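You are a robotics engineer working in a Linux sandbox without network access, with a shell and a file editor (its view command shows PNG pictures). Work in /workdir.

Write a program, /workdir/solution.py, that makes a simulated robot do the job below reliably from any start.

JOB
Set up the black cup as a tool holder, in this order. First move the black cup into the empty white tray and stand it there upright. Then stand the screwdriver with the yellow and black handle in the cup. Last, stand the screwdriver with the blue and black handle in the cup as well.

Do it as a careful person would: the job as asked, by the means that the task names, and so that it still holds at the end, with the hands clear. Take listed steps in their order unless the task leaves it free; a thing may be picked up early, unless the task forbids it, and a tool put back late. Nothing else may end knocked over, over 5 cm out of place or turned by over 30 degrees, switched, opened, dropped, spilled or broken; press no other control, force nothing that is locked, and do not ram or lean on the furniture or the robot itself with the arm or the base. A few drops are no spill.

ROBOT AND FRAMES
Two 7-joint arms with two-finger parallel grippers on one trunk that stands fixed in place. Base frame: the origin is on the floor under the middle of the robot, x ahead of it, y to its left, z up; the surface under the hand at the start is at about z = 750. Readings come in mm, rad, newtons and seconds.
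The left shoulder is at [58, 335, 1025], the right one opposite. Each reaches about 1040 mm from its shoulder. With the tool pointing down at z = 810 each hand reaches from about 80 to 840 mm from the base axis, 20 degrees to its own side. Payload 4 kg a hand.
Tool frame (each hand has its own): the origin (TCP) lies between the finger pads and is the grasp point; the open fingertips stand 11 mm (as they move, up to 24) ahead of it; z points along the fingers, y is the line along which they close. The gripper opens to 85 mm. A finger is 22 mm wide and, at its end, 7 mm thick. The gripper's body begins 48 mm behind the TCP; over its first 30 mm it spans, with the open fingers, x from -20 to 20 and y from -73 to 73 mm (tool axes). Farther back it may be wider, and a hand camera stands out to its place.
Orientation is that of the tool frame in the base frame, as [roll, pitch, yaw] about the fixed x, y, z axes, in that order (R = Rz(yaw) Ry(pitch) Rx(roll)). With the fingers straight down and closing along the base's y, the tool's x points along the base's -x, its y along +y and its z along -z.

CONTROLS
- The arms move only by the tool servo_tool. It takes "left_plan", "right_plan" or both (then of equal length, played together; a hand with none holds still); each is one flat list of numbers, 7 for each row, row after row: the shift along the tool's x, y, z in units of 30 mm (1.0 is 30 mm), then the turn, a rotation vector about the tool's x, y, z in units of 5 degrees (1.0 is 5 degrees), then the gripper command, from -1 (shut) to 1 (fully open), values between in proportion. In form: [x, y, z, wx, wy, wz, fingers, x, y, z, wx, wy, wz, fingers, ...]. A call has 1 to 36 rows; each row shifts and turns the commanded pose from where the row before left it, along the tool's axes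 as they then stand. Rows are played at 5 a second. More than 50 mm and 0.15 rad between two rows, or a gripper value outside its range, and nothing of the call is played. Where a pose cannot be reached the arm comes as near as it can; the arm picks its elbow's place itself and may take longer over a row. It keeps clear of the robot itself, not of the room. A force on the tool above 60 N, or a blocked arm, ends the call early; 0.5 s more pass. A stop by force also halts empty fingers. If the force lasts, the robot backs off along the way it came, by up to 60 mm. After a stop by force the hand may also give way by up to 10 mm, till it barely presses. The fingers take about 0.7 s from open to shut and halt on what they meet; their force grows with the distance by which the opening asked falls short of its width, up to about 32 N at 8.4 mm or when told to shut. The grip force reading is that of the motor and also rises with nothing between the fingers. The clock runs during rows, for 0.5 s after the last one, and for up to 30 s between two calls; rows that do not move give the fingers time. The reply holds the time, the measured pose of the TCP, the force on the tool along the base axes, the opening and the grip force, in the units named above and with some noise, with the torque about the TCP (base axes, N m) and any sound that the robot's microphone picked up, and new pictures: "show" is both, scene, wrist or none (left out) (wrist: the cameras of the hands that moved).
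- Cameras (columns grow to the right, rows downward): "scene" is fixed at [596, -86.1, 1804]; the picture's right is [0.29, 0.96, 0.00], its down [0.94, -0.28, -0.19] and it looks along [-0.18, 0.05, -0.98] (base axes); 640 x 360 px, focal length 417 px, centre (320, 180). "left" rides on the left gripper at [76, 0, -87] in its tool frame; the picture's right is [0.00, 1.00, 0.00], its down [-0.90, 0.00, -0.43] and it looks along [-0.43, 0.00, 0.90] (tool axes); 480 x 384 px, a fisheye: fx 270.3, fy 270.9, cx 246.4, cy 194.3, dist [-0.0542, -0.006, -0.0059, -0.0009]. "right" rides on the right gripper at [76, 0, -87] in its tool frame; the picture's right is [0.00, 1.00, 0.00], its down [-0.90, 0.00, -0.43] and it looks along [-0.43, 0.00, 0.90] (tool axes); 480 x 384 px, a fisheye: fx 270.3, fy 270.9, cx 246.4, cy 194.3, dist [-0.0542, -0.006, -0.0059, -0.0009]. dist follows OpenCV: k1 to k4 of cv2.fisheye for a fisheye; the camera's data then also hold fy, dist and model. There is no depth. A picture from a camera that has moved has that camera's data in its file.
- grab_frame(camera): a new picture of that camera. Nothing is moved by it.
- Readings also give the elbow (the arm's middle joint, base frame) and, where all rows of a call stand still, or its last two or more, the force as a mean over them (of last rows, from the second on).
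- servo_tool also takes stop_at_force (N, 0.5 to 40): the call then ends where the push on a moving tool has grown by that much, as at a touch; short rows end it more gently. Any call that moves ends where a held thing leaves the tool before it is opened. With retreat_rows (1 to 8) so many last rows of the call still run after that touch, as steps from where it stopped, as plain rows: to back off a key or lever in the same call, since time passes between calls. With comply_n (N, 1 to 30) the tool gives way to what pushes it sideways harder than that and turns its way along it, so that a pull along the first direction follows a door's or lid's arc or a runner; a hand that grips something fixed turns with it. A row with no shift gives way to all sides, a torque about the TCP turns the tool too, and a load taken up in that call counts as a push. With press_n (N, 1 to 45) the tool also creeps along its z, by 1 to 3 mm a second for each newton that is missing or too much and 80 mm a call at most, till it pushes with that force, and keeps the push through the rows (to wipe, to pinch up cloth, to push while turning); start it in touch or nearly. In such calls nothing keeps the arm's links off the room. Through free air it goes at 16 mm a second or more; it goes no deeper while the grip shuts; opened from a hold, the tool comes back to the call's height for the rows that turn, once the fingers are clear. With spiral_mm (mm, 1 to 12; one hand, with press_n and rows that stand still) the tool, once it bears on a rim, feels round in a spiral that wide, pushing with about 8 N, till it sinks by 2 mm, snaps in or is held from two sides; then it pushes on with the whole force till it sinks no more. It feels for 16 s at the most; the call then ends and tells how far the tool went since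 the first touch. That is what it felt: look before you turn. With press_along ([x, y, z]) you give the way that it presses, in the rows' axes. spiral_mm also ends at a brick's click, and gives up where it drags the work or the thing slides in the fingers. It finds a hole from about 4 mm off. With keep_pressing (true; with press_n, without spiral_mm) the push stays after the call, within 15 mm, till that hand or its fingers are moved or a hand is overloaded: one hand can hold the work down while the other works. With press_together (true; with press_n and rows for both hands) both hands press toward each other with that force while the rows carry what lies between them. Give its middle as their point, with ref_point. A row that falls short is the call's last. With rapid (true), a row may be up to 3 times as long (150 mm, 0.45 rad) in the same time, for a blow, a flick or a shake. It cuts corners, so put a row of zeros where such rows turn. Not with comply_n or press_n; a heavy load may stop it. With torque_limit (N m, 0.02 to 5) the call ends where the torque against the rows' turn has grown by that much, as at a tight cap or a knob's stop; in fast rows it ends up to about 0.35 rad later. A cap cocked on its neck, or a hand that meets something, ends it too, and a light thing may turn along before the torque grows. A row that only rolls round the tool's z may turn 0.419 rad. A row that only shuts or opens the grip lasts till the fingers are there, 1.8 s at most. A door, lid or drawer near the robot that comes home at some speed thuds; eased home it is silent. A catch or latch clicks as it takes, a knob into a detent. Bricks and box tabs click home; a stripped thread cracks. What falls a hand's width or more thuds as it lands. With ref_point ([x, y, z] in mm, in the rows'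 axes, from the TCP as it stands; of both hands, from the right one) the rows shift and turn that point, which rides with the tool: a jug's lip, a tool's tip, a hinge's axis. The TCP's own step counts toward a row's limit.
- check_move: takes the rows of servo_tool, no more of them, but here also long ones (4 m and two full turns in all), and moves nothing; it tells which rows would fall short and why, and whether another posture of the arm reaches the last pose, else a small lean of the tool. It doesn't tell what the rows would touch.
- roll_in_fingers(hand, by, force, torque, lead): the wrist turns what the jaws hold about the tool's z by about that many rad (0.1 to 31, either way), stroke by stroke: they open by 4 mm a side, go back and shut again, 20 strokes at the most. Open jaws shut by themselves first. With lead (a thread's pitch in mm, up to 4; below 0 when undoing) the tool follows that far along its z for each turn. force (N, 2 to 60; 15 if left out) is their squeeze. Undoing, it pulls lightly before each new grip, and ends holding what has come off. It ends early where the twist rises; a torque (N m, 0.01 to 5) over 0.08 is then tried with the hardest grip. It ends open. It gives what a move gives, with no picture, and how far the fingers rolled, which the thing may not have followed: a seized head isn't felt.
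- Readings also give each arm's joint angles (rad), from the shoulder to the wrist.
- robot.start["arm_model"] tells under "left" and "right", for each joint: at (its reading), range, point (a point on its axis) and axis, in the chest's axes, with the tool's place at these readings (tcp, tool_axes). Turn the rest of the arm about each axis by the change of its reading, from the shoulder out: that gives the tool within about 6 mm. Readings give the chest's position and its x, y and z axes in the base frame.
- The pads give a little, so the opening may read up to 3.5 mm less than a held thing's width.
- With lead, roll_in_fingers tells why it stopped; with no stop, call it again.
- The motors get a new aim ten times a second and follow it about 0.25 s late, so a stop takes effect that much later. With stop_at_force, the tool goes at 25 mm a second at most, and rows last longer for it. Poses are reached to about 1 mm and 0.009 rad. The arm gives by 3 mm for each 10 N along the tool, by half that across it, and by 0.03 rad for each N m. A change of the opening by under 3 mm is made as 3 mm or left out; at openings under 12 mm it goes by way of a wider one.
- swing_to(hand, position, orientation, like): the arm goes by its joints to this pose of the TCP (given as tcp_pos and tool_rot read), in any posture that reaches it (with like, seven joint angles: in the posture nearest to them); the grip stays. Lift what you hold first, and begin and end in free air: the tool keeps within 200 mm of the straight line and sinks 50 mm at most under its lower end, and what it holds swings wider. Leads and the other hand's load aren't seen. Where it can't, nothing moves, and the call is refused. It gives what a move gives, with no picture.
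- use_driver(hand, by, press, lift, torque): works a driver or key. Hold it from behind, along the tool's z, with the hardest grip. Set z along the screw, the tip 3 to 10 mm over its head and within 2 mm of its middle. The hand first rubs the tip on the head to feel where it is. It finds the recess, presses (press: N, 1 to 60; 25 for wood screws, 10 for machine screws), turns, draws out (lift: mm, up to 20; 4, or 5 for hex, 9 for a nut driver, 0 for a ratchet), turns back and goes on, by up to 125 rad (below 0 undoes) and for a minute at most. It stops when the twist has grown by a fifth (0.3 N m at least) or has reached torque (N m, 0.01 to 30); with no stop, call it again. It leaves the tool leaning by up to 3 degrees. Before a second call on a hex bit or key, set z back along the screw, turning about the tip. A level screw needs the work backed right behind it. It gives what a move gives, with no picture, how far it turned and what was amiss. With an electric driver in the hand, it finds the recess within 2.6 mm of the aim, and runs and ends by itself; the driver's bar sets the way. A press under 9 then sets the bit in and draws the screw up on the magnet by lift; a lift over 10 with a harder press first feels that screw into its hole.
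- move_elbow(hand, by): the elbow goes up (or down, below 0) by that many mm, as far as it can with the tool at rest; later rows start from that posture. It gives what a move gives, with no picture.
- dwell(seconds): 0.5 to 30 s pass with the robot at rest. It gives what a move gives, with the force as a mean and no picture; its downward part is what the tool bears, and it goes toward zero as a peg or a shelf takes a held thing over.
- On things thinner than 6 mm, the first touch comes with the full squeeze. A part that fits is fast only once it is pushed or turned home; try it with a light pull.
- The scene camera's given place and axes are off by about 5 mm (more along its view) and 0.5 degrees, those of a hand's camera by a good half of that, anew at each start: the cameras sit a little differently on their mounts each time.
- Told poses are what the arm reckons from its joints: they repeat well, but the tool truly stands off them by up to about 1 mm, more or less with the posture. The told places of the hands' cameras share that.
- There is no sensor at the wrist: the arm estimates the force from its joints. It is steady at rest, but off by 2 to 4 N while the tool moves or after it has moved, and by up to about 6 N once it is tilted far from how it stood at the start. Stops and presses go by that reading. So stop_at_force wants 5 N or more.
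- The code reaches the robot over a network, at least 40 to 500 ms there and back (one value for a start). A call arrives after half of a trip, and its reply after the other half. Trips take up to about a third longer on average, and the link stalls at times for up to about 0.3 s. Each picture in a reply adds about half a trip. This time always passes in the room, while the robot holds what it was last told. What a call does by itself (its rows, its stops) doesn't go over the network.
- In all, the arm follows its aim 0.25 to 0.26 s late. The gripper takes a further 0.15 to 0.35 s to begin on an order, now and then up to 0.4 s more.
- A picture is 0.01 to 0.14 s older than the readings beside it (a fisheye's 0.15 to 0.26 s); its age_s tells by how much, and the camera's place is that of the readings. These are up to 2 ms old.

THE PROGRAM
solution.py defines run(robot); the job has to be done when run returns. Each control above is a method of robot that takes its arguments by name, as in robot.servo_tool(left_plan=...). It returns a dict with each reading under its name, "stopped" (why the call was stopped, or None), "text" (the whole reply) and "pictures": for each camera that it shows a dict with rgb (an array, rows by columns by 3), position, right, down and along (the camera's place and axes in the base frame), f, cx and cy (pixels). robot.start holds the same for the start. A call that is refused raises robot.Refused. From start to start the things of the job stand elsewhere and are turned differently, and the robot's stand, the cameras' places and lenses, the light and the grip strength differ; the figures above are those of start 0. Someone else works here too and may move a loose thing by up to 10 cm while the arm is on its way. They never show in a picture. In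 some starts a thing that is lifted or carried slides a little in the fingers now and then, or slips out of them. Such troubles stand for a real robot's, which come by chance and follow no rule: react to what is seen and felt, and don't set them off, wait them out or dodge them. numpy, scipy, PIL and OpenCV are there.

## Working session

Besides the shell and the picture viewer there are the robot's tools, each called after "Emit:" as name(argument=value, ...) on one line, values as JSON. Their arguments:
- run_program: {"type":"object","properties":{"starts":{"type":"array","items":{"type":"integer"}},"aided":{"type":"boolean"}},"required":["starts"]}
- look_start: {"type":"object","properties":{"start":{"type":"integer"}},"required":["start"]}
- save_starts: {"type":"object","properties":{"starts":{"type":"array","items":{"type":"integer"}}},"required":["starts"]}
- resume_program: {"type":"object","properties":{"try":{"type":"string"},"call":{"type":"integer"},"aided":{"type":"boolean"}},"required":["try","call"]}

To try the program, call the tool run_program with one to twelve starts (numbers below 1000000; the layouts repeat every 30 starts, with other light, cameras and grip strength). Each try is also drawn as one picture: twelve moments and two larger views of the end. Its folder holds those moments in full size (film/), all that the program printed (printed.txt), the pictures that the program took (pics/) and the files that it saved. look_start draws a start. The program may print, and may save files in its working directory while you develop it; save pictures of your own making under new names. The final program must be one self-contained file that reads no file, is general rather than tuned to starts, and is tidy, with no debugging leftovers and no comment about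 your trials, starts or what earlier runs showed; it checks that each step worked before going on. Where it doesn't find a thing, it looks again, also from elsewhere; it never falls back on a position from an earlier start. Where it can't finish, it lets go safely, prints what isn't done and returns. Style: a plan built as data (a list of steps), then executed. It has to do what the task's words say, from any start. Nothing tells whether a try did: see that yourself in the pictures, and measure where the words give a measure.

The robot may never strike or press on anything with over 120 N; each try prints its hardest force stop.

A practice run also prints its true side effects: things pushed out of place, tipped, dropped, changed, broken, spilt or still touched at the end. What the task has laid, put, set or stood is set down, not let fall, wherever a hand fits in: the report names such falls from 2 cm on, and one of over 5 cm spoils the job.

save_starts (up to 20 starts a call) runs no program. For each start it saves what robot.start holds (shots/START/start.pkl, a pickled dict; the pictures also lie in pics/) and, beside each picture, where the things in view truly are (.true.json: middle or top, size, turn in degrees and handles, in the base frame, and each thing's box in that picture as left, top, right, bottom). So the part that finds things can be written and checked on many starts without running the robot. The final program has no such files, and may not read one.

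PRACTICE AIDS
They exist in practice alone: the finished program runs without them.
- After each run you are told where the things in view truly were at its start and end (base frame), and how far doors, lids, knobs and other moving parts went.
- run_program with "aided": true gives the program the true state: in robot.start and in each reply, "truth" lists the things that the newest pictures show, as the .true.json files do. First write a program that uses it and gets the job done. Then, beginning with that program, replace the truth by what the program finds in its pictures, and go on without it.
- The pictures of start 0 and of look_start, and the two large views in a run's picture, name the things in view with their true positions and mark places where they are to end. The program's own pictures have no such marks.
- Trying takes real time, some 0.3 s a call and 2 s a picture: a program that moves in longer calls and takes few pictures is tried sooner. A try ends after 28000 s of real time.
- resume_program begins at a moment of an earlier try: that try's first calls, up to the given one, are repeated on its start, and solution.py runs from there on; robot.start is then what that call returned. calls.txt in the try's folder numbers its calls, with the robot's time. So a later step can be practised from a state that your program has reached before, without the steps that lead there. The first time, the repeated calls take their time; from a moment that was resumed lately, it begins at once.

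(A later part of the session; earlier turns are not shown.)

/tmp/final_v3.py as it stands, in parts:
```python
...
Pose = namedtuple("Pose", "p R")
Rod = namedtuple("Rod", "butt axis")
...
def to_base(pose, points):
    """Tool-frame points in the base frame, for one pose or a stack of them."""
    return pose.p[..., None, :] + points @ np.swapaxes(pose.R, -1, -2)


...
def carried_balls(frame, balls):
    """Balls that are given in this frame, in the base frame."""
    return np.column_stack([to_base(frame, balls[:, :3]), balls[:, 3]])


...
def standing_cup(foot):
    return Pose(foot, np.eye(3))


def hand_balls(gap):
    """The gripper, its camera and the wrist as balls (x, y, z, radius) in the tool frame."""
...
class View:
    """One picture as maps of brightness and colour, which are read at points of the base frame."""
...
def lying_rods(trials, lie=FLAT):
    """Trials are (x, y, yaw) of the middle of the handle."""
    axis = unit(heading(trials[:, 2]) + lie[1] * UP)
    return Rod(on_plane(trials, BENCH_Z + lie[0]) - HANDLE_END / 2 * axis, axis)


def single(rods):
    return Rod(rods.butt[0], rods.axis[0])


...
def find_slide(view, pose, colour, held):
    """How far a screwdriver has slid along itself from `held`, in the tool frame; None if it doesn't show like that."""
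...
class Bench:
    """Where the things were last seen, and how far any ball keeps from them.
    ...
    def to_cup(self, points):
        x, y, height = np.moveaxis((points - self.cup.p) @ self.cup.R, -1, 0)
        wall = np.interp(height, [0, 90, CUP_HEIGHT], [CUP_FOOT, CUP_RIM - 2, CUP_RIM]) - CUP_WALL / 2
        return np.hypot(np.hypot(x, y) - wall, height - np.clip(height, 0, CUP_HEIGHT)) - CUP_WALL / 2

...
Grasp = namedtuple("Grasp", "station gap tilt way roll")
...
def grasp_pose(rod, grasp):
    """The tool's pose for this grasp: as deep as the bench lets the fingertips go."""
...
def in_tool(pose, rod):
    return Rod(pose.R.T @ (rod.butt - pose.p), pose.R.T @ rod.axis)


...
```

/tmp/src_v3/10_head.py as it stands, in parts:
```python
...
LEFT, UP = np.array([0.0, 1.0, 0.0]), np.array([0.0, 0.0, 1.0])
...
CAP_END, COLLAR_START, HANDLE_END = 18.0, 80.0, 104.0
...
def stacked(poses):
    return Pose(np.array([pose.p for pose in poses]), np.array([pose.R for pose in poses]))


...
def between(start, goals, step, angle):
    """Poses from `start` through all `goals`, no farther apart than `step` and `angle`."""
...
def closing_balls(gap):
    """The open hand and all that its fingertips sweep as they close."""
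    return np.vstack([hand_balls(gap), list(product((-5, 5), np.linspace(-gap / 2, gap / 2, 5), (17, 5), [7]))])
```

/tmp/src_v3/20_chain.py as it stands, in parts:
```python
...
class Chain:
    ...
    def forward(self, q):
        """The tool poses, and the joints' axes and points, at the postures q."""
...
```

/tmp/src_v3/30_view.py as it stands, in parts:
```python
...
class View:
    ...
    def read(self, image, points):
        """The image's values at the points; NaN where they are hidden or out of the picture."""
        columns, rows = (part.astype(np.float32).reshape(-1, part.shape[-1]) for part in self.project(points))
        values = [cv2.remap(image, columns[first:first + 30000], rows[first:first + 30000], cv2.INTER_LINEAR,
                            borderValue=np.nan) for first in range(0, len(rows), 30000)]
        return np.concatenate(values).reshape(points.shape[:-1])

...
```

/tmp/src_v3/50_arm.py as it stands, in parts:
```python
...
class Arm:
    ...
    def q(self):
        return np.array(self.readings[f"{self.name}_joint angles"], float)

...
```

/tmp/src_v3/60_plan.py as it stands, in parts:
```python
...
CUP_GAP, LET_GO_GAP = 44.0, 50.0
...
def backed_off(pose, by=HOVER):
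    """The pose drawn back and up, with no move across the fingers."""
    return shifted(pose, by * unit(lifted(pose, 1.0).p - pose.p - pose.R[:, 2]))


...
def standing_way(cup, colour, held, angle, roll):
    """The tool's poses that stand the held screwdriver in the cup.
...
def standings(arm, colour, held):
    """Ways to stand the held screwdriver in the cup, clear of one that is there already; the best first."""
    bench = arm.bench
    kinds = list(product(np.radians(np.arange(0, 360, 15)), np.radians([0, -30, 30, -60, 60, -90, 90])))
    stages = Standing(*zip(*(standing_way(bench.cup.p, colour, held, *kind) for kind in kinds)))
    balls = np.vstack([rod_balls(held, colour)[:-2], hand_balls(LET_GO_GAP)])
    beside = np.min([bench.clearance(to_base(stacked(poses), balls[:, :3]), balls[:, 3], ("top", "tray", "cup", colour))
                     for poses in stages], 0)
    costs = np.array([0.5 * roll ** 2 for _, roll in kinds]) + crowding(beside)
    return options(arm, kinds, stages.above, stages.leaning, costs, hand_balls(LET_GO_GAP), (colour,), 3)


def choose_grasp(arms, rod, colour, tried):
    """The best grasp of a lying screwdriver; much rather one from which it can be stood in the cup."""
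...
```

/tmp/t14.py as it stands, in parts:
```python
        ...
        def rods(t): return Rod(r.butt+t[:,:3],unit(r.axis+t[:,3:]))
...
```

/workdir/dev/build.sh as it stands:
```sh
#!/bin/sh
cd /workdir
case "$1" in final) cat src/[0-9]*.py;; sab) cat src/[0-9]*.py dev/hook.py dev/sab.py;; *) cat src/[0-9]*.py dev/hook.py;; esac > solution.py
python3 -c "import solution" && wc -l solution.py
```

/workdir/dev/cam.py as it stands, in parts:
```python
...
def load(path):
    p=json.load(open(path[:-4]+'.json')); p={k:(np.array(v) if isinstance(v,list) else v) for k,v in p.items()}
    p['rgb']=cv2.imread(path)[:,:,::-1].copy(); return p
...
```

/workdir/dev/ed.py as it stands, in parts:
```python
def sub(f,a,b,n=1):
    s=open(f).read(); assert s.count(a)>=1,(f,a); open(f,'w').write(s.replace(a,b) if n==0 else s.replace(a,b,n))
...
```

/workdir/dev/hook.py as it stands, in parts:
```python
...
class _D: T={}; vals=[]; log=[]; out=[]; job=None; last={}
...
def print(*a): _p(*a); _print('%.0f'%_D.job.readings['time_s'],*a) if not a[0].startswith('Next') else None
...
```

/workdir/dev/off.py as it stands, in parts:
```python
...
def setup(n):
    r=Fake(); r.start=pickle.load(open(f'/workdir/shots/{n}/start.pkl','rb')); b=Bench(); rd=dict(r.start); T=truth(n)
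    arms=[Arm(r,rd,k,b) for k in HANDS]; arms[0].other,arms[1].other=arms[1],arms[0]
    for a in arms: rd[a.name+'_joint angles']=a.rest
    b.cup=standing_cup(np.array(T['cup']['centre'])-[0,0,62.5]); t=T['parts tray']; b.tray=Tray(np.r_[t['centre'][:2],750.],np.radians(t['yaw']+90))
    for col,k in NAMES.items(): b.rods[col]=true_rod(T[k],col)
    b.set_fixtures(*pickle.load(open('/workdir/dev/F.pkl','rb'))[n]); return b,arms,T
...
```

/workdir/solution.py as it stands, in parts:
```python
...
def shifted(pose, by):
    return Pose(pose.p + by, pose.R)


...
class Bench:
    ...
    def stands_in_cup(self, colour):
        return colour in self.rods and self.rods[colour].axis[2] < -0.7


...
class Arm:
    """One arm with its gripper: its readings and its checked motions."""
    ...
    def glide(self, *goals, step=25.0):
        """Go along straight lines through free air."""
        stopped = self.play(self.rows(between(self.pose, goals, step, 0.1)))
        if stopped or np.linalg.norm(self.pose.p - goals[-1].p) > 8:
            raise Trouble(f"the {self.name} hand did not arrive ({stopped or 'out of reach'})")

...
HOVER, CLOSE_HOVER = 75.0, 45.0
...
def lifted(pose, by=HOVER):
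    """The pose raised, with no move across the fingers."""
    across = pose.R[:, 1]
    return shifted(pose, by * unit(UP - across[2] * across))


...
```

View /tmp/m.png

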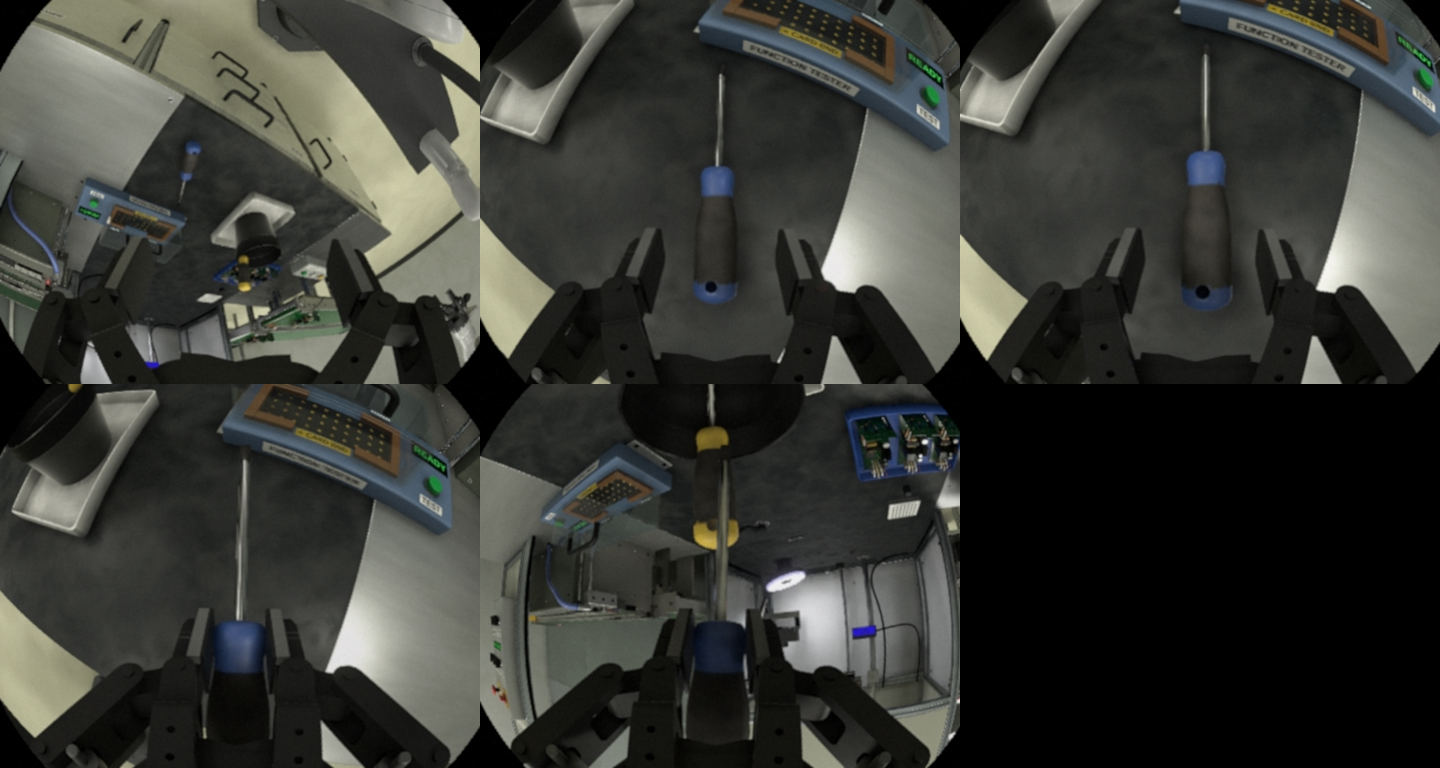

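```bash
cd /workdir && cat > /tmp/c1.py <<'E'
import sys; sys.path.insert(0,'/tmp')
import importlib.util, numpy as np, json
from PIL import Image
spec=importlib.util.spec_from_file_location('s','/tmp/final_v3.py'); s=importlib.util.module_from_spec(spec); spec.loader.exec_module(s)
from scipy.spatial.transform import Rotation as Ro
np.set_printoptions(precision=1,suppress=True)
b=s.Bench(); b.cup=s.standing_cup(np.array([653.,39,754]))
for p,r in (([633.0, 20.7, 884.0],[3.063, 0.899, 2.552]),([624.7, 9.1, 884.2],[2.856, 0.885, 2.4])):
    P=s.Pose(np.array(p),Ro.from_euler('xyz',r).as_matrix())
    for g in (26,36,50):
        B=s.hand_balls(g); d=b.to_cup(s.to_base(P,B[:,:3]))-B[:,3]; i=d.argmin()
        print(g,d.min(),B[i],s.to_base(P,B[i:i+1,:3])-b.cup.p)
P=s.Pose(np.array([633.0, 20.7, 884.0]),Ro.from_euler('xyz',[3.063, 0.899, 2.552]).as_matrix())
ax=np.array([0,0.05,-1]); ax/=np.linalg.norm(ax)
print(s.in_tool(P,s.Rod(np.array([644,16,865.])-107*ax,ax)))
g=s.Grasp(42,56,np.radians(38),1,0); rod=s.single(s.lying_rods(np.zeros((1,3)))); held=s.in_tool(s.grasp_pose(rod,g),rod); print(held)
for n in ('113','118'):
    d='/workdir/runs/034_start22461/pics/'; j=json.load(open(d+n+'_right.json')); 
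    if n=='113': print(j.keys())
    pic=dict(j,rgb=np.array(Image.open(d+n+'_right.png').convert('RGB')))
    F=np.column_stack([j['right'],j['down'],j['along']]); Ft=np.column_stack([[0,1,0],[-np.cos(.443),0,-np.sin(.443)],[-np.sin(.443),0,np.cos(.443)]])
    R=Ro.from_matrix(F@Ft.T).as_matrix(); pose=s.Pose(np.array(j['position'])-R@s.CAMERA_AT,R)
    h=s.hand_balls(26); v=s.View(pic,s.carried_balls(pose,h[h[:,2]>-80]))
    print(n,s.find_slide(v,pose,'blue',held))
E
python3 /tmp/c1.py
```

```text
26 5.222213882730637 [  6.  -35.  -25.4   9. ] [[-58.3 -37.1 139.3]]
36 3.224721567736907 [  5. -24.  -8.   7.] [[-40.2 -34.3 129.9]]
50 -2.454170173030114 [  5.  -31.    2.4   7. ] [[-36.6 -44.2 123.1]]
26 -5.3696042286452546 [  5.  -19.   -7.4   7. ] [[-45.3 -41.8 127.4]]
36 -8.10442614657871 [ -5. -24.  16.   7.] [[-25.8 -57.3 120.1]]
50 -2.5324494249406087 [  5.  -31.   14.4   7. ] [[-35.2 -58.5 112.1]]
Rod(butt=array([-77.9,   1.2, -43.2]), axis=array([ 0.8, -0. ,  0.6]))
Rod(butt=array([-33.1,   0. ,  -9.1]), axis=array([0.8, 0. , 0.6]))
dict_keys(['position', 'right', 'down', 'along', 'f', 'cx', 'cy', 'fy', 'dist', 'model', 'age_s'])
113 -57.08843684682268
118 -57.93516201625947
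```

```bash
cd /workdir && cat /tmp/r1.py | cut -c1-220; cat dev/off.py | cut -c1-200
```

```text
import sys
src=sys.argv[2]
exec(open('/workdir/dev/off.py').read().replace('/workdir/src',src))
res=[]
def setq(a,q):
    p=a.chain.forward(q[None])[0]; a.readings[a.name+'_joint angles']=q; a.readings[a.name+'_tcp_pos']=p.p[0]; a.readings[a.name+'_tool_rot']=Rotation.from_matrix(p.R[0]).as_euler('xyz')
def test(tag,a,q0,q1,gap):
    setq(a,q0); a.readings[a.name+'_finger_gap']=gap; t=time.time(); w=a.route(q1); t=time.time()-t
    if w is None: res.append((tag,n,None,t,0))
    else:
        w=np.vstack([q0,w]); Q=np.vstack([np.linspace(x,y,80) for x,y in zip(w,w[1:])]); B=hand_balls(max(gap,30)); wo=()
        if a.load: B=np.vstack([B,a.load.balls]); wo=(a.load.name,)
        P,r=a.chain.balls(Q,B); g=b.clearance(P,r,wo); res.append((tag,n,(round(g.min()),round(min(g[0],g[-1]))),t,len(w)-1))
    setq(a,a.rest)
for n in range(int(sys.argv[1]),30,2):
    b,arms,T=setup(n)
    for a in arms: setq(a,a.rest)
    c=choose_cup_grasp(arms,b,[]); test('cup',c.arm,c.arm.rest,c.q,44)
    b.cup=standing_cup(b.tray.centre+4*UP)
    for col in('yellow','blue'):
        rod=b.rods[col]
        for a in arms:
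            try: c=choose_grasp([a],rod,col,[])
            except Trouble: continue
            test('to '+col,a,a.rest,c.q,56); test('back '+col,a,c.q,a.rest,56)
            if c.kind.station>HANDLE_END: continue
            held=in_tool(c.pose,rod); del b.rods[col]; a.load=Load(col,rod_balls(held,col),None)
            q=a.chain.follow(c.q[None],[stacked([lifted(c.pose,110)])])[0][0]; setq(a,q); s=standings(a,col,held)
            if s:
                test('carry '+col,a,q,s[0].q,30); w=standing_way(b.cup.p,col,held,*s[0].kind); a.load=None
                b.rods[col]=last=Rod(to_base(w.leaning,held.butt[None])[0],w.leaning.R@held.axis)
                q=a.chain.follow(s[0].q[None],[stacked([w.leaning]),stacked([backed_off(w.leaning,110)])])[0][0]; test('park '+col,a,q,a.rest,50)
            a.load=None; setq(a,a.rest); b.rods[col]=rod
        b.rods[col]=last
print(len(res),'none:',[r[:2] for r in res if r[2] is None]); ok=[r for r in res if r[2]]
print('tight:',[r[:3] for r in ok if r[2][0]<min(28,r[2][1]-4)]); print('time',np.percentile([r[3] for r in res],[50,90,100]),'legs',np.bincount([r[4] for r in res]))
import pickle,json,sys,time,glob
exec(''.join(open(f).read() for f in sorted(glob.glob('/workdir/src/[1-6]*.py'))))
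np.set_printoptions(precision=1,suppress=True,linewidth=200)
class Fake: pass
def truth(n):
    T={}
    for c in ('left','right','scene'):
        for t in json.load(open(f'/workdir/shots/{n}/pics/000_{c}.true.json'))['things']: T[t['name']]=t
    return T
NAMES={'yellow':'cross screwdriver','blue':'flat screwdriver'}
def true_rod(t,col):
    a=unit(np.array(t['centre'])-t['handles'][0])
    if t['centre'][2]>770: return Rod(np.array(t['centre'])-a*DRIVER_LENGTH[col]/2,a)
    y=np.radians(t['yaw']); return single(lying_rods(np.r_[(np.array(t['centre'])-heading(y)*(DRIVER_LENGTH[col]/2-52))[:2],y][None]))
def setup(n):
    r=Fake(); r.start=pickle.load(open(f'/workdir/shots/{n}/start.pkl','rb')); b=Bench(); rd=dict(r.start); T=truth(n)
    arms=[Arm(r,rd,k,b) for k in HANDS]; arms[0].other,arms[1].other=arms[1],arms[0]
    for a in arms: rd[a.name+'_joint angles']=a.rest
    b.cup=standing_cup(np.array(T['cup']['centre'])-[0,0,62.5]); t=T['parts tray']; b.tray=Tray(np.r_[t['centre'][:2],750.],np.radians(t['yaw']+90))
    for col,k in NAMES.items(): b.rods[col]=true_rod(T[k],col)
    b.set_fixtures(*pickle.load(open('/workdir/dev/F.pkl','rb'))[n]); return b,arms,T
def blockers(rd,start,cam):
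    C=[];Rr=[]
    for k in HANDS:
        ch=Chain(start['arm_model'][k],np.array(start['chest position']))
        hb=hand_balls(rd[k+'_finger_gap'])
        if k==cam:
            pose=Pose(np.array(rd[k+'_tcp_pos']),Rotation.from_euler('xyz',rd[k+'_tool_rot']).as_matrix()); hb=hb[(hb[:,2]>-80)]
            C.append(to_base(pose,hb[:,:3])); Rr.append(hb[:,3])
        else:
            c,r=ch.balls(np.array([rd[k+'_joint angles']]),hb); C.append(c[0]); Rr.append(r)
    return np.column_stack([np.vstack(C),np.concatenate(Rr)])
def start_views(n):
    s=pickle.load(open(f'/workdir/shots/{n}/start.pkl','rb'))
    return [View(s['pictures'][c],blockers(s,s,c)) for c in ('scene','left','right')]
sys.path.insert(0,'/workdir/dev'); from mont import mont
def canvas(v,g=0.7):
    im=(255*(v.picture['rgb'][:,:,::-1]/255.)**g).astype(np.uint8).copy(); m=np.isnan(v.maps['bright']); im[m]=(im[m]*[.8,.8,1.3]).clip(0,255); return im
def dots(im,v,P,c=(0,0,255),r=1):
    for a,b in zip(*v.project(np.asarray(P,float).reshape(-1,3))):
        if abs(a)<2000 and abs(b)<2000: cv2.circle(im,(int(round(a)),int(round(b))),r,c,-1)
def rim(c): return np.r_[c[:2],c[2] if len(c)>2 else 750]+64.5*heading(np.arange(36)*np.pi/18)+125*UP
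def loadlog(run):
    L=pickle.load(open(f'/workdir/runs/{run}/log.pkl','rb'))
    for e in L:
        if e['pic']['rgb'].ndim<3: e['pic']['rgb']=cv2.imdecode(e['pic']['rgb'],1)
        e['T']={t['name']:t for t in e['truth']}
    return L
def view(e): return View(e['pic'],e['blockers'])
def label(im,t): cv2.putText(im,t,(5,15),0,.5,(0,0,255),1); return im
def foot(e): return np.array(e['T']['cup']['centre'])-[0,0,62.5]
```

```bash
cd /workdir/src && python3 - <<'E'
import sys; sys.path.insert(0,'../dev')
from ed import *
sub('60_plan.py','stages.above, stages.leaning, costs, hand_balls(LET_GO_GAP), (colour,), 3)','stages.above, stages.leaning, costs, closing_balls(LET_GO_GAP), (colour,), 3)')
E
cd .. && cat > /tmp/s1.py <<'E'
import sys
src=sys.argv[1]
exec(open('/workdir/dev/off.py').read().replace('/workdir/src',src))
def setq(a,q):
    p=a.chain.forward(q[None])[0]; a.readings[a.name+'_joint angles']=q; a.readings[a.name+'_tcp_pos']=p.p[0]; a.readings[a.name+'_tool_rot']=Rotation.from_matrix(p.R[0]).as_euler('xyz')
for n in range(0,30,2):
    b,arms,T=setup(n)
    for a in arms: setq(a,a.rest)
    b.cup=standing_cup(b.tray.centre+4*UP)
    for col in('yellow','blue'):
        rod=b.rods[col]; c=choose_grasp(arms,rod,col,[]); a=c.arm; k=c.kind
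        out='%d %s %s s%d b%.0f w%d r%.0f c%.1f:'%(n,col,a.name,k.station,np.degrees(k.tilt),k.way,np.degrees(k.roll),c.cost)
        if k.station>HANDLE_END: print(out); continue
        held0=in_tool(c.pose,rod); del b.rods[col]; last=rod
        for sl in (0,-13,-20,-30,-45,-57,25):
            held=Rod(held0.butt+sl*held0.axis,held0.axis); s=standings(a,col,held)
            if not s: out+='    -'; continue
            w=standing_way(b.cup.p,col,held,*s[0].kind); g=99
            for gap,ps in ((32,between(w.aside,[w.on_floor,w.leaning],3,0.02)),(40,[w.leaning]),(50,between(w.leaning,[backed_off(w.leaning,60)],3,1))):
                B=hand_balls(gap); g=min(g,(b.to_cup(to_base(stacked(ps),B[:,:3]))-B[:,3]).min())
            out+=' %4.0f'%g
            if sl==0: last=Rod(to_base(w.leaning,held.butt[None])[0],w.leaning.R@held.axis)
        b.rods[col]=last; print(out)
E
export OMP_NUM_THREADS=1; (python3 /tmp/s1.py /tmp/src_v3 > /tmp/a.txt &  python3 /tmp/s1.py /workdir/src > /tmp/b.txt; wait); paste /tmp/a.txt /tmp/b.txt | column -t
```

```text
bash: column: command not found
```

```bash
paste /tmp/a.txt /tmp/b.txt | sed 's/yellow/y/g;s/blue/b/g;s/right/R/g;s/left/L/g'
```

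```text
0 y L s42 b30 w1 r0 c1.9:   26   15    9   -7   -8    -   50	0 y L s42 b30 w1 r0 c2.0:   26   15    9    -    -    -   50
0 b L s42 b30 w1 r0 c2.6:   33   20   13    3   -8    -   58	0 b L s42 b30 w1 r0 c2.6:   33   20   13    3    -    -   58
2 y R s42 b30 w1 r0 c1.8:   26   15    9   -7   -8    -   50	2 y R s42 b30 w1 r0 c1.8:   26   15    9    -    -    -   50
2 b L s42 b30 w1 r0 c3.3:   33   20   13    3   -8    -   58	2 b L s42 b30 w1 r0 c3.3:   33   20   13    3    -    -   58
4 y L s42 b28 w-1 r0 c1.4:   26   14    9   -7    -    -   50	4 y L s42 b28 w-1 r0 c1.4:   26   14    9    -    -    -   50
4 b R s42 b10 w1 r0 c3.6:   32   19   12    2    -    -   30	4 b R s42 b10 w1 r0 c3.6:   32   19   12    -    -    -   30
6 y R s42 b45 w1 r0 c0.9:   29   17   12    5   -8   -8   52	6 y R s42 b45 w1 r0 c1.0:   29   17   12    5    -    -   52
6 b R s42 b45 w1 r0 c2.5:   34   21   14    5   -7   -8   60	6 b R s42 b45 w1 r0 c2.5:   34   21   14    5    -    -   60
8 y L s42 b30 w1 r0 c1.6:   26   15    9   -7   -8    -   50	8 y L s42 b30 w1 r0 c1.6:   26   15    9    -    -    -   50
8 b R s58 b0 w1 r12 c6.0:   12   -1    -    -    -    -   20	8 b R s58 b0 w1 r12 c6.0:   12   -1    -    -    -    -   20
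10 y L s42 b28 w-1 r0 c1.3:   26   14    9   -7    -    -   50	10 y L s42 b28 w-1 r0 c1.3:   26   14    9    -    -    -   50
10 b L s58 b0 w1 r12 c5.9:   12   -1    -    -    -    -   20	10 b L s58 b0 w1 r12 c5.9:   12   -1    -    -    -    -   20
12 y L s42 b28 w-1 r0 c1.3:   26   14    9   -7    -    -   50	12 y L s42 b28 w-1 r0 c1.4:   26   14    9    -    -    -   50
12 b R s42 b15 w-1 r0 c3.1:   32   19   12    2    -    -   56	12 b R s42 b15 w-1 r0 c3.1:   32   19   12    -    -    -   56
14 y R s42 b45 w1 r0 c0.8:   29   17   12    5   -8   -8   52	14 y R s42 b45 w1 r0 c0.8:   29   17   12    5    -    -   52
14 b L s42 b45 w1 r0 c1.8:   35   21   14    5   -7   -8   60	14 b L s42 b45 w1 r0 c1.8:   35   21   14    5    -    -   60
16 y L s42 b15 w-1 r0 c2.2:   19    8    3   -7    -    -   41	16 y L s42 b15 w-1 r0 c2.2:   19    8    3    -    -    -   41
16 b R s42 b45 w1 r0 c2.1:   34   21   14    5   -7   -8   62	16 b R s42 b45 w1 r0 c2.1:   34   21   14    5    -    -   62
18 y R s42 b45 w1 r0 c0.8:   29   17   12    5   -8   -8   52	18 y R s42 b45 w1 r0 c0.8:   29   17   12    5    -    -   52
18 b R s42 b15 w-1 r0 c2.8:   32   19   12    2    -    -   56	18 b R s42 b15 w-1 r0 c2.8:   32   19   12    -    -    -   56
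20 y L s42 b30 w1 r0 c1.6:   26   15    9   -7   -8    -   50	20 y L s42 b45 w1 r0 c1.6:   29   17   12    5    -    -   52
20 b R s42 b45 w1 r0 c2.3:   35   21   14    5   -7   -8   60	20 b R s42 b45 w1 r0 c2.3:   35   21   14    5    -    -   60
22 y R s42 b45 w1 r0 c1.0:   29   17   12    5   -8   -8   52	22 y R s42 b45 w1 r0 c1.1:   29   17   12    5    -    -   52
22 b R s42 b30 w1 r0 c3.2:   33   20   13    3   -8    -   58	22 b R s42 b30 w1 r0 c3.2:   33   20   13    3    -    -   58
24 y L s42 b10 w1 r0 c2.6:   22    9    2    -    -    -   26	24 y L s42 b20 w1 r0 c2.6:   18    9    5    -    -    -   30
24 b R s42 b-12 w-1 r0 c5.1:   15    4    -    -    -    -   20	24 b R s42 b0 w1 r-12 c6.1:   20   15    8    -    -    -   18
26 y L s42 b15 w-1 r0 c1.7:   19    8    3   -7    -    -   41	26 y L s42 b15 w-1 r0 c1.8:   19    8    3    -    -    -   41
26 b R s42 b45 w1 r0 c1.8:   35   21   15    5   -7   -8   62	26 b R s42 b45 w1 r0 c1.8:   35   21   15    5    -    -   62
28 y L s42 b28 w-1 r0 c1.7:   26   14    9   -7    -    -   50	28 y L s42 b38 w1 r0 c1.6:   28   16   11    5    -    -   51
28 b R s42 b28 w-1 r0 c2.1:   32   20   13    3   -8    -   58	28 b R s42 b45 w1 r0 c2.2:   35   21   14    5    -    -   60
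```

```bash
cd /workdir && cat > /tmp/sab2.py <<'E'

_feel=Arm.feel; _done=set()
def _f(self,*g,**k):
    fr=traceback.extract_stack()[-2].name
    if fr=='pick_screwdriver':
        col=[c for c in ('yellow','blue') if not self.bench.stands_in_cup(c)][0]
        if col not in _done:
            _done.add(col); g=(shifted(g[0],self.bench.rods[col].axis*[1,1,0]*(52 if col=='blue' else 36)),)
            self.glide(lifted(g[0],CLOSE_HOVER)); r=_feel(self,*g,**k)
            rod=self.bench.rods[col]; self.bench.rods[col]=rod
            _D.off=rod.axis*[1,1,0]*(52 if col=='blue' else 36); _D.pend=True; return r
    return _feel(self,*g,**k)
Arm.feel=_f
_in=in_tool
def in_tool(pose,rod):
    if getattr(_D,'pend',False) and traceback.extract_stack()[-2].name=='pick_screwdriver':
        _D.pend=False; rod=Rod(rod.butt+_D.off,rod.axis)
    return _in(pose,rod)
E
cat src/[0-9]*.py dev/hook.py /tmp/sab2.py > solution.py; python3 -c "import solution"
```

```text
(no output)
```

Emit:
run_program(starts=[52,44,36], aided=true)

```text
start 52: the program ran to its end; ended at 538 s after 178 calls; force stops 0; side effects: none; picture: runs/038_start52/film.png
truly, at the start (base frame, mm): cup middle [886.0, -234.0, 813.0], turned 58.0 degrees; parts tray middle [433.0, -81.0, 765.0], turned 89.0 degrees; cross screwdriver middle [425.0, 305.0, 765.0], turned 111.0 degrees; flat screwdriver middle [502.0, -437.0, 765.0], turned 15.0 degrees; tester hood middle [673.0, -315.0, 837.0], turned to -0.0 degrees (shut 0.0, open 92.0)
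truly, at the end (base frame, mm): cup middle [433.0, -80.0, 817.0], turned 86.0 degrees; parts tray middle [433.0, -81.0, 765.0], turned 89.0 degrees; cross screwdriver middle [471.0, -99.0, 860.0], turned 151.0 degrees; flat screwdriver middle [452.0, -42.0, 864.0], turned -126.0 degrees
truly, parts that move: tester hood turns from 0 (shut) to 92 (open) degrees: -0 at the start, -0 to -0 on the way, -0 at the end; inspect button slides from 0 (shut) to 3 (open) mm: -0 at the start, -0 to -0 on the way, -0 at the end; read code button slides from 0 (shut) to 3 (open) mm: -0 at the start, -0 to -0 on the way, -0 at the end; test button slides from 0 (shut) to 3 (open) mm: -0 at the start, -0 to -0 on the way, -0 at the end; tool drawer slides from 0 (shut) to 380 (open) mm: 0 at the start, 0 to 0 on the way, 0 at the end; calibrate button slides from 0 (shut) to 3 (open) mm: -0 at the start, -0 to -0 on the way, -0 at the end; blue bar lamp switch turns from -35 (shut) to 35 (open) degrees: 35 at the start, 35 to 35 on the way, 35 at the end; ring light dial turns from -100 (shut) to 100 (open) degrees: 100 at the start, 100 to 100 on the way, 100 at the end
169 Trouble: the yellow screwdriver needs another grasp.
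373 Trouble: the blue screwdriver needs another grasp.
538 The job is done.

start 44: the program ran to its end; ended at 612 s after 196 calls; force stops 0; side effects: none; picture: runs/038_start44/film.png
truly, at the start (base frame, mm): cup middle [948.0, -84.0, 813.0], turned 11.0 degrees; parts tray middle [526.0, -151.0, 765.0], turned -129.0 degrees; cross screwdriver middle [560.0, 123.0, 765.0], turned 28.0 degrees; flat screwdriver middle [567.0, -467.0, 765.0], turned -40.0 degrees; power board middle [815.0, 144.0, 781.0], turned -90.0 degrees
truly, at the end (base frame, mm): cup middle [537.0, -147.0, 817.0], turned 38.0 degrees; parts tray middle [526.0, -151.0, 765.0], turned -129.0 degrees; cross screwdriver middle [569.0, -176.0, 860.0], turned 124.0 degrees; flat screwdriver middle [498.0, -159.0, 863.0], turned 20.0 degrees
truly, parts that move: inspect button slides from 0 (shut) to 3 (open) mm: -0 at the start, -0 to -0 on the way, -0 at the end; tester hood turns from 0 (shut) to 92 (open) degrees: -0 at the start, -0 to -0 on the way, -0 at the end; test button slides from 0 (shut) to 3 (open) mm: -0 at the start, -0 to -0 on the way, -0 at the end; back belt switch turns from -50 (shut) to 50 (open) degrees: 0 at the start, 0 to 0 on the way, 0 at the end; belt speed dial turns from -90 (shut) to 90 (open) degrees: 0 at the start, 0 to 0 on the way, 0 at the end; tool drawer slides from 0 (shut) to 380 (open) mm: 0 at the start, 0 to 0 on the way, 0 at the end; read code button slides from 0 (shut) to 3 (open) mm: -0 at the start, -0 to -0 on the way, -0 at the end; calibrate button slides from 0 (shut) to 3 (open) mm: -0 at the start, -0 to -0 on the way, -0 at the end
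167 Trouble: the yellow screwdriver needs another grasp.
367 Trouble: the blue screwdriver needs another grasp.
477 Trouble: the blue screwdriver has moved.
612 The job is done.

start 36: the program ran to its end; ended at 564 s after 171 calls; force stops 0; side effects: none; picture: runs/038_start36/film.png
truly, at the start (base frame, mm): cup middle [991.0, -70.0, 813.0], turned 97.0 degrees; parts tray middle [616.0, 3.0, 765.0], turned 1.0 degrees; cross screwdriver middle [527.0, 434.0, 765.0], turned 42.0 degrees; flat screwdriver middle [576.0, -348.0, 765.0], turned 24.0 degrees
truly, at the end (base frame, mm): cup middle [612.0, 3.0, 817.0], turned 132.0 degrees; parts tray middle [616.0, 3.0, 765.0], turned 1.0 degrees; cross screwdriver middle [612.0, 46.0, 860.0], turned -95.0 degrees; flat screwdriver middle [645.0, -26.0, 865.0], turned 161.0 degrees
truly, parts that move: tester hood turns from 0 (shut) to 92 (open) degrees: -0 at the start, -0 to -0 on the way, -0 at the end; test button slides from 0 (shut) to 3 (open) mm: -0 at the start, -0 to -0 on the way, -0 at the end; sliding clamp rail slides from 0 (shut) to 14 (open) mm: -0 at the start, -0 to -0 on the way, -0 at the end; tool drawer slides from 0 (shut) to 380 (open) mm: 0 at the start, 0 to 0 on the way, 0 at the end; belt speed dial turns from -90 (shut) to 90 (open) degrees: 0 at the start, 0 to 0 on the way, 0 at the end; back belt switch turns from -50 (shut) to 50 (open) degrees: 0 at the start, 0 to 0 on the way, 0 at the end; inspect button slides from 0 (shut) to 3 (open) mm: -0 at the start, -0 to -0 on the way, -0 at the end; read code button slides from 0 (shut) to 3 (open) mm: -0 at the start, -0 to -0 on the way, -0 at the end
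188 Trouble: the yellow screwdriver needs another grasp.
405 Trouble: the blue screwdriver needs another grasp.
564 The job is done.
```

```bash
cd /workdir && dev/build.sh final; awk 'length>120' solution.py; cp solution.py /tmp/final_v4.py; rm -rf /tmp/src_v4; cp -r src /tmp/src_v4
```

```text
1470 solution.py
```

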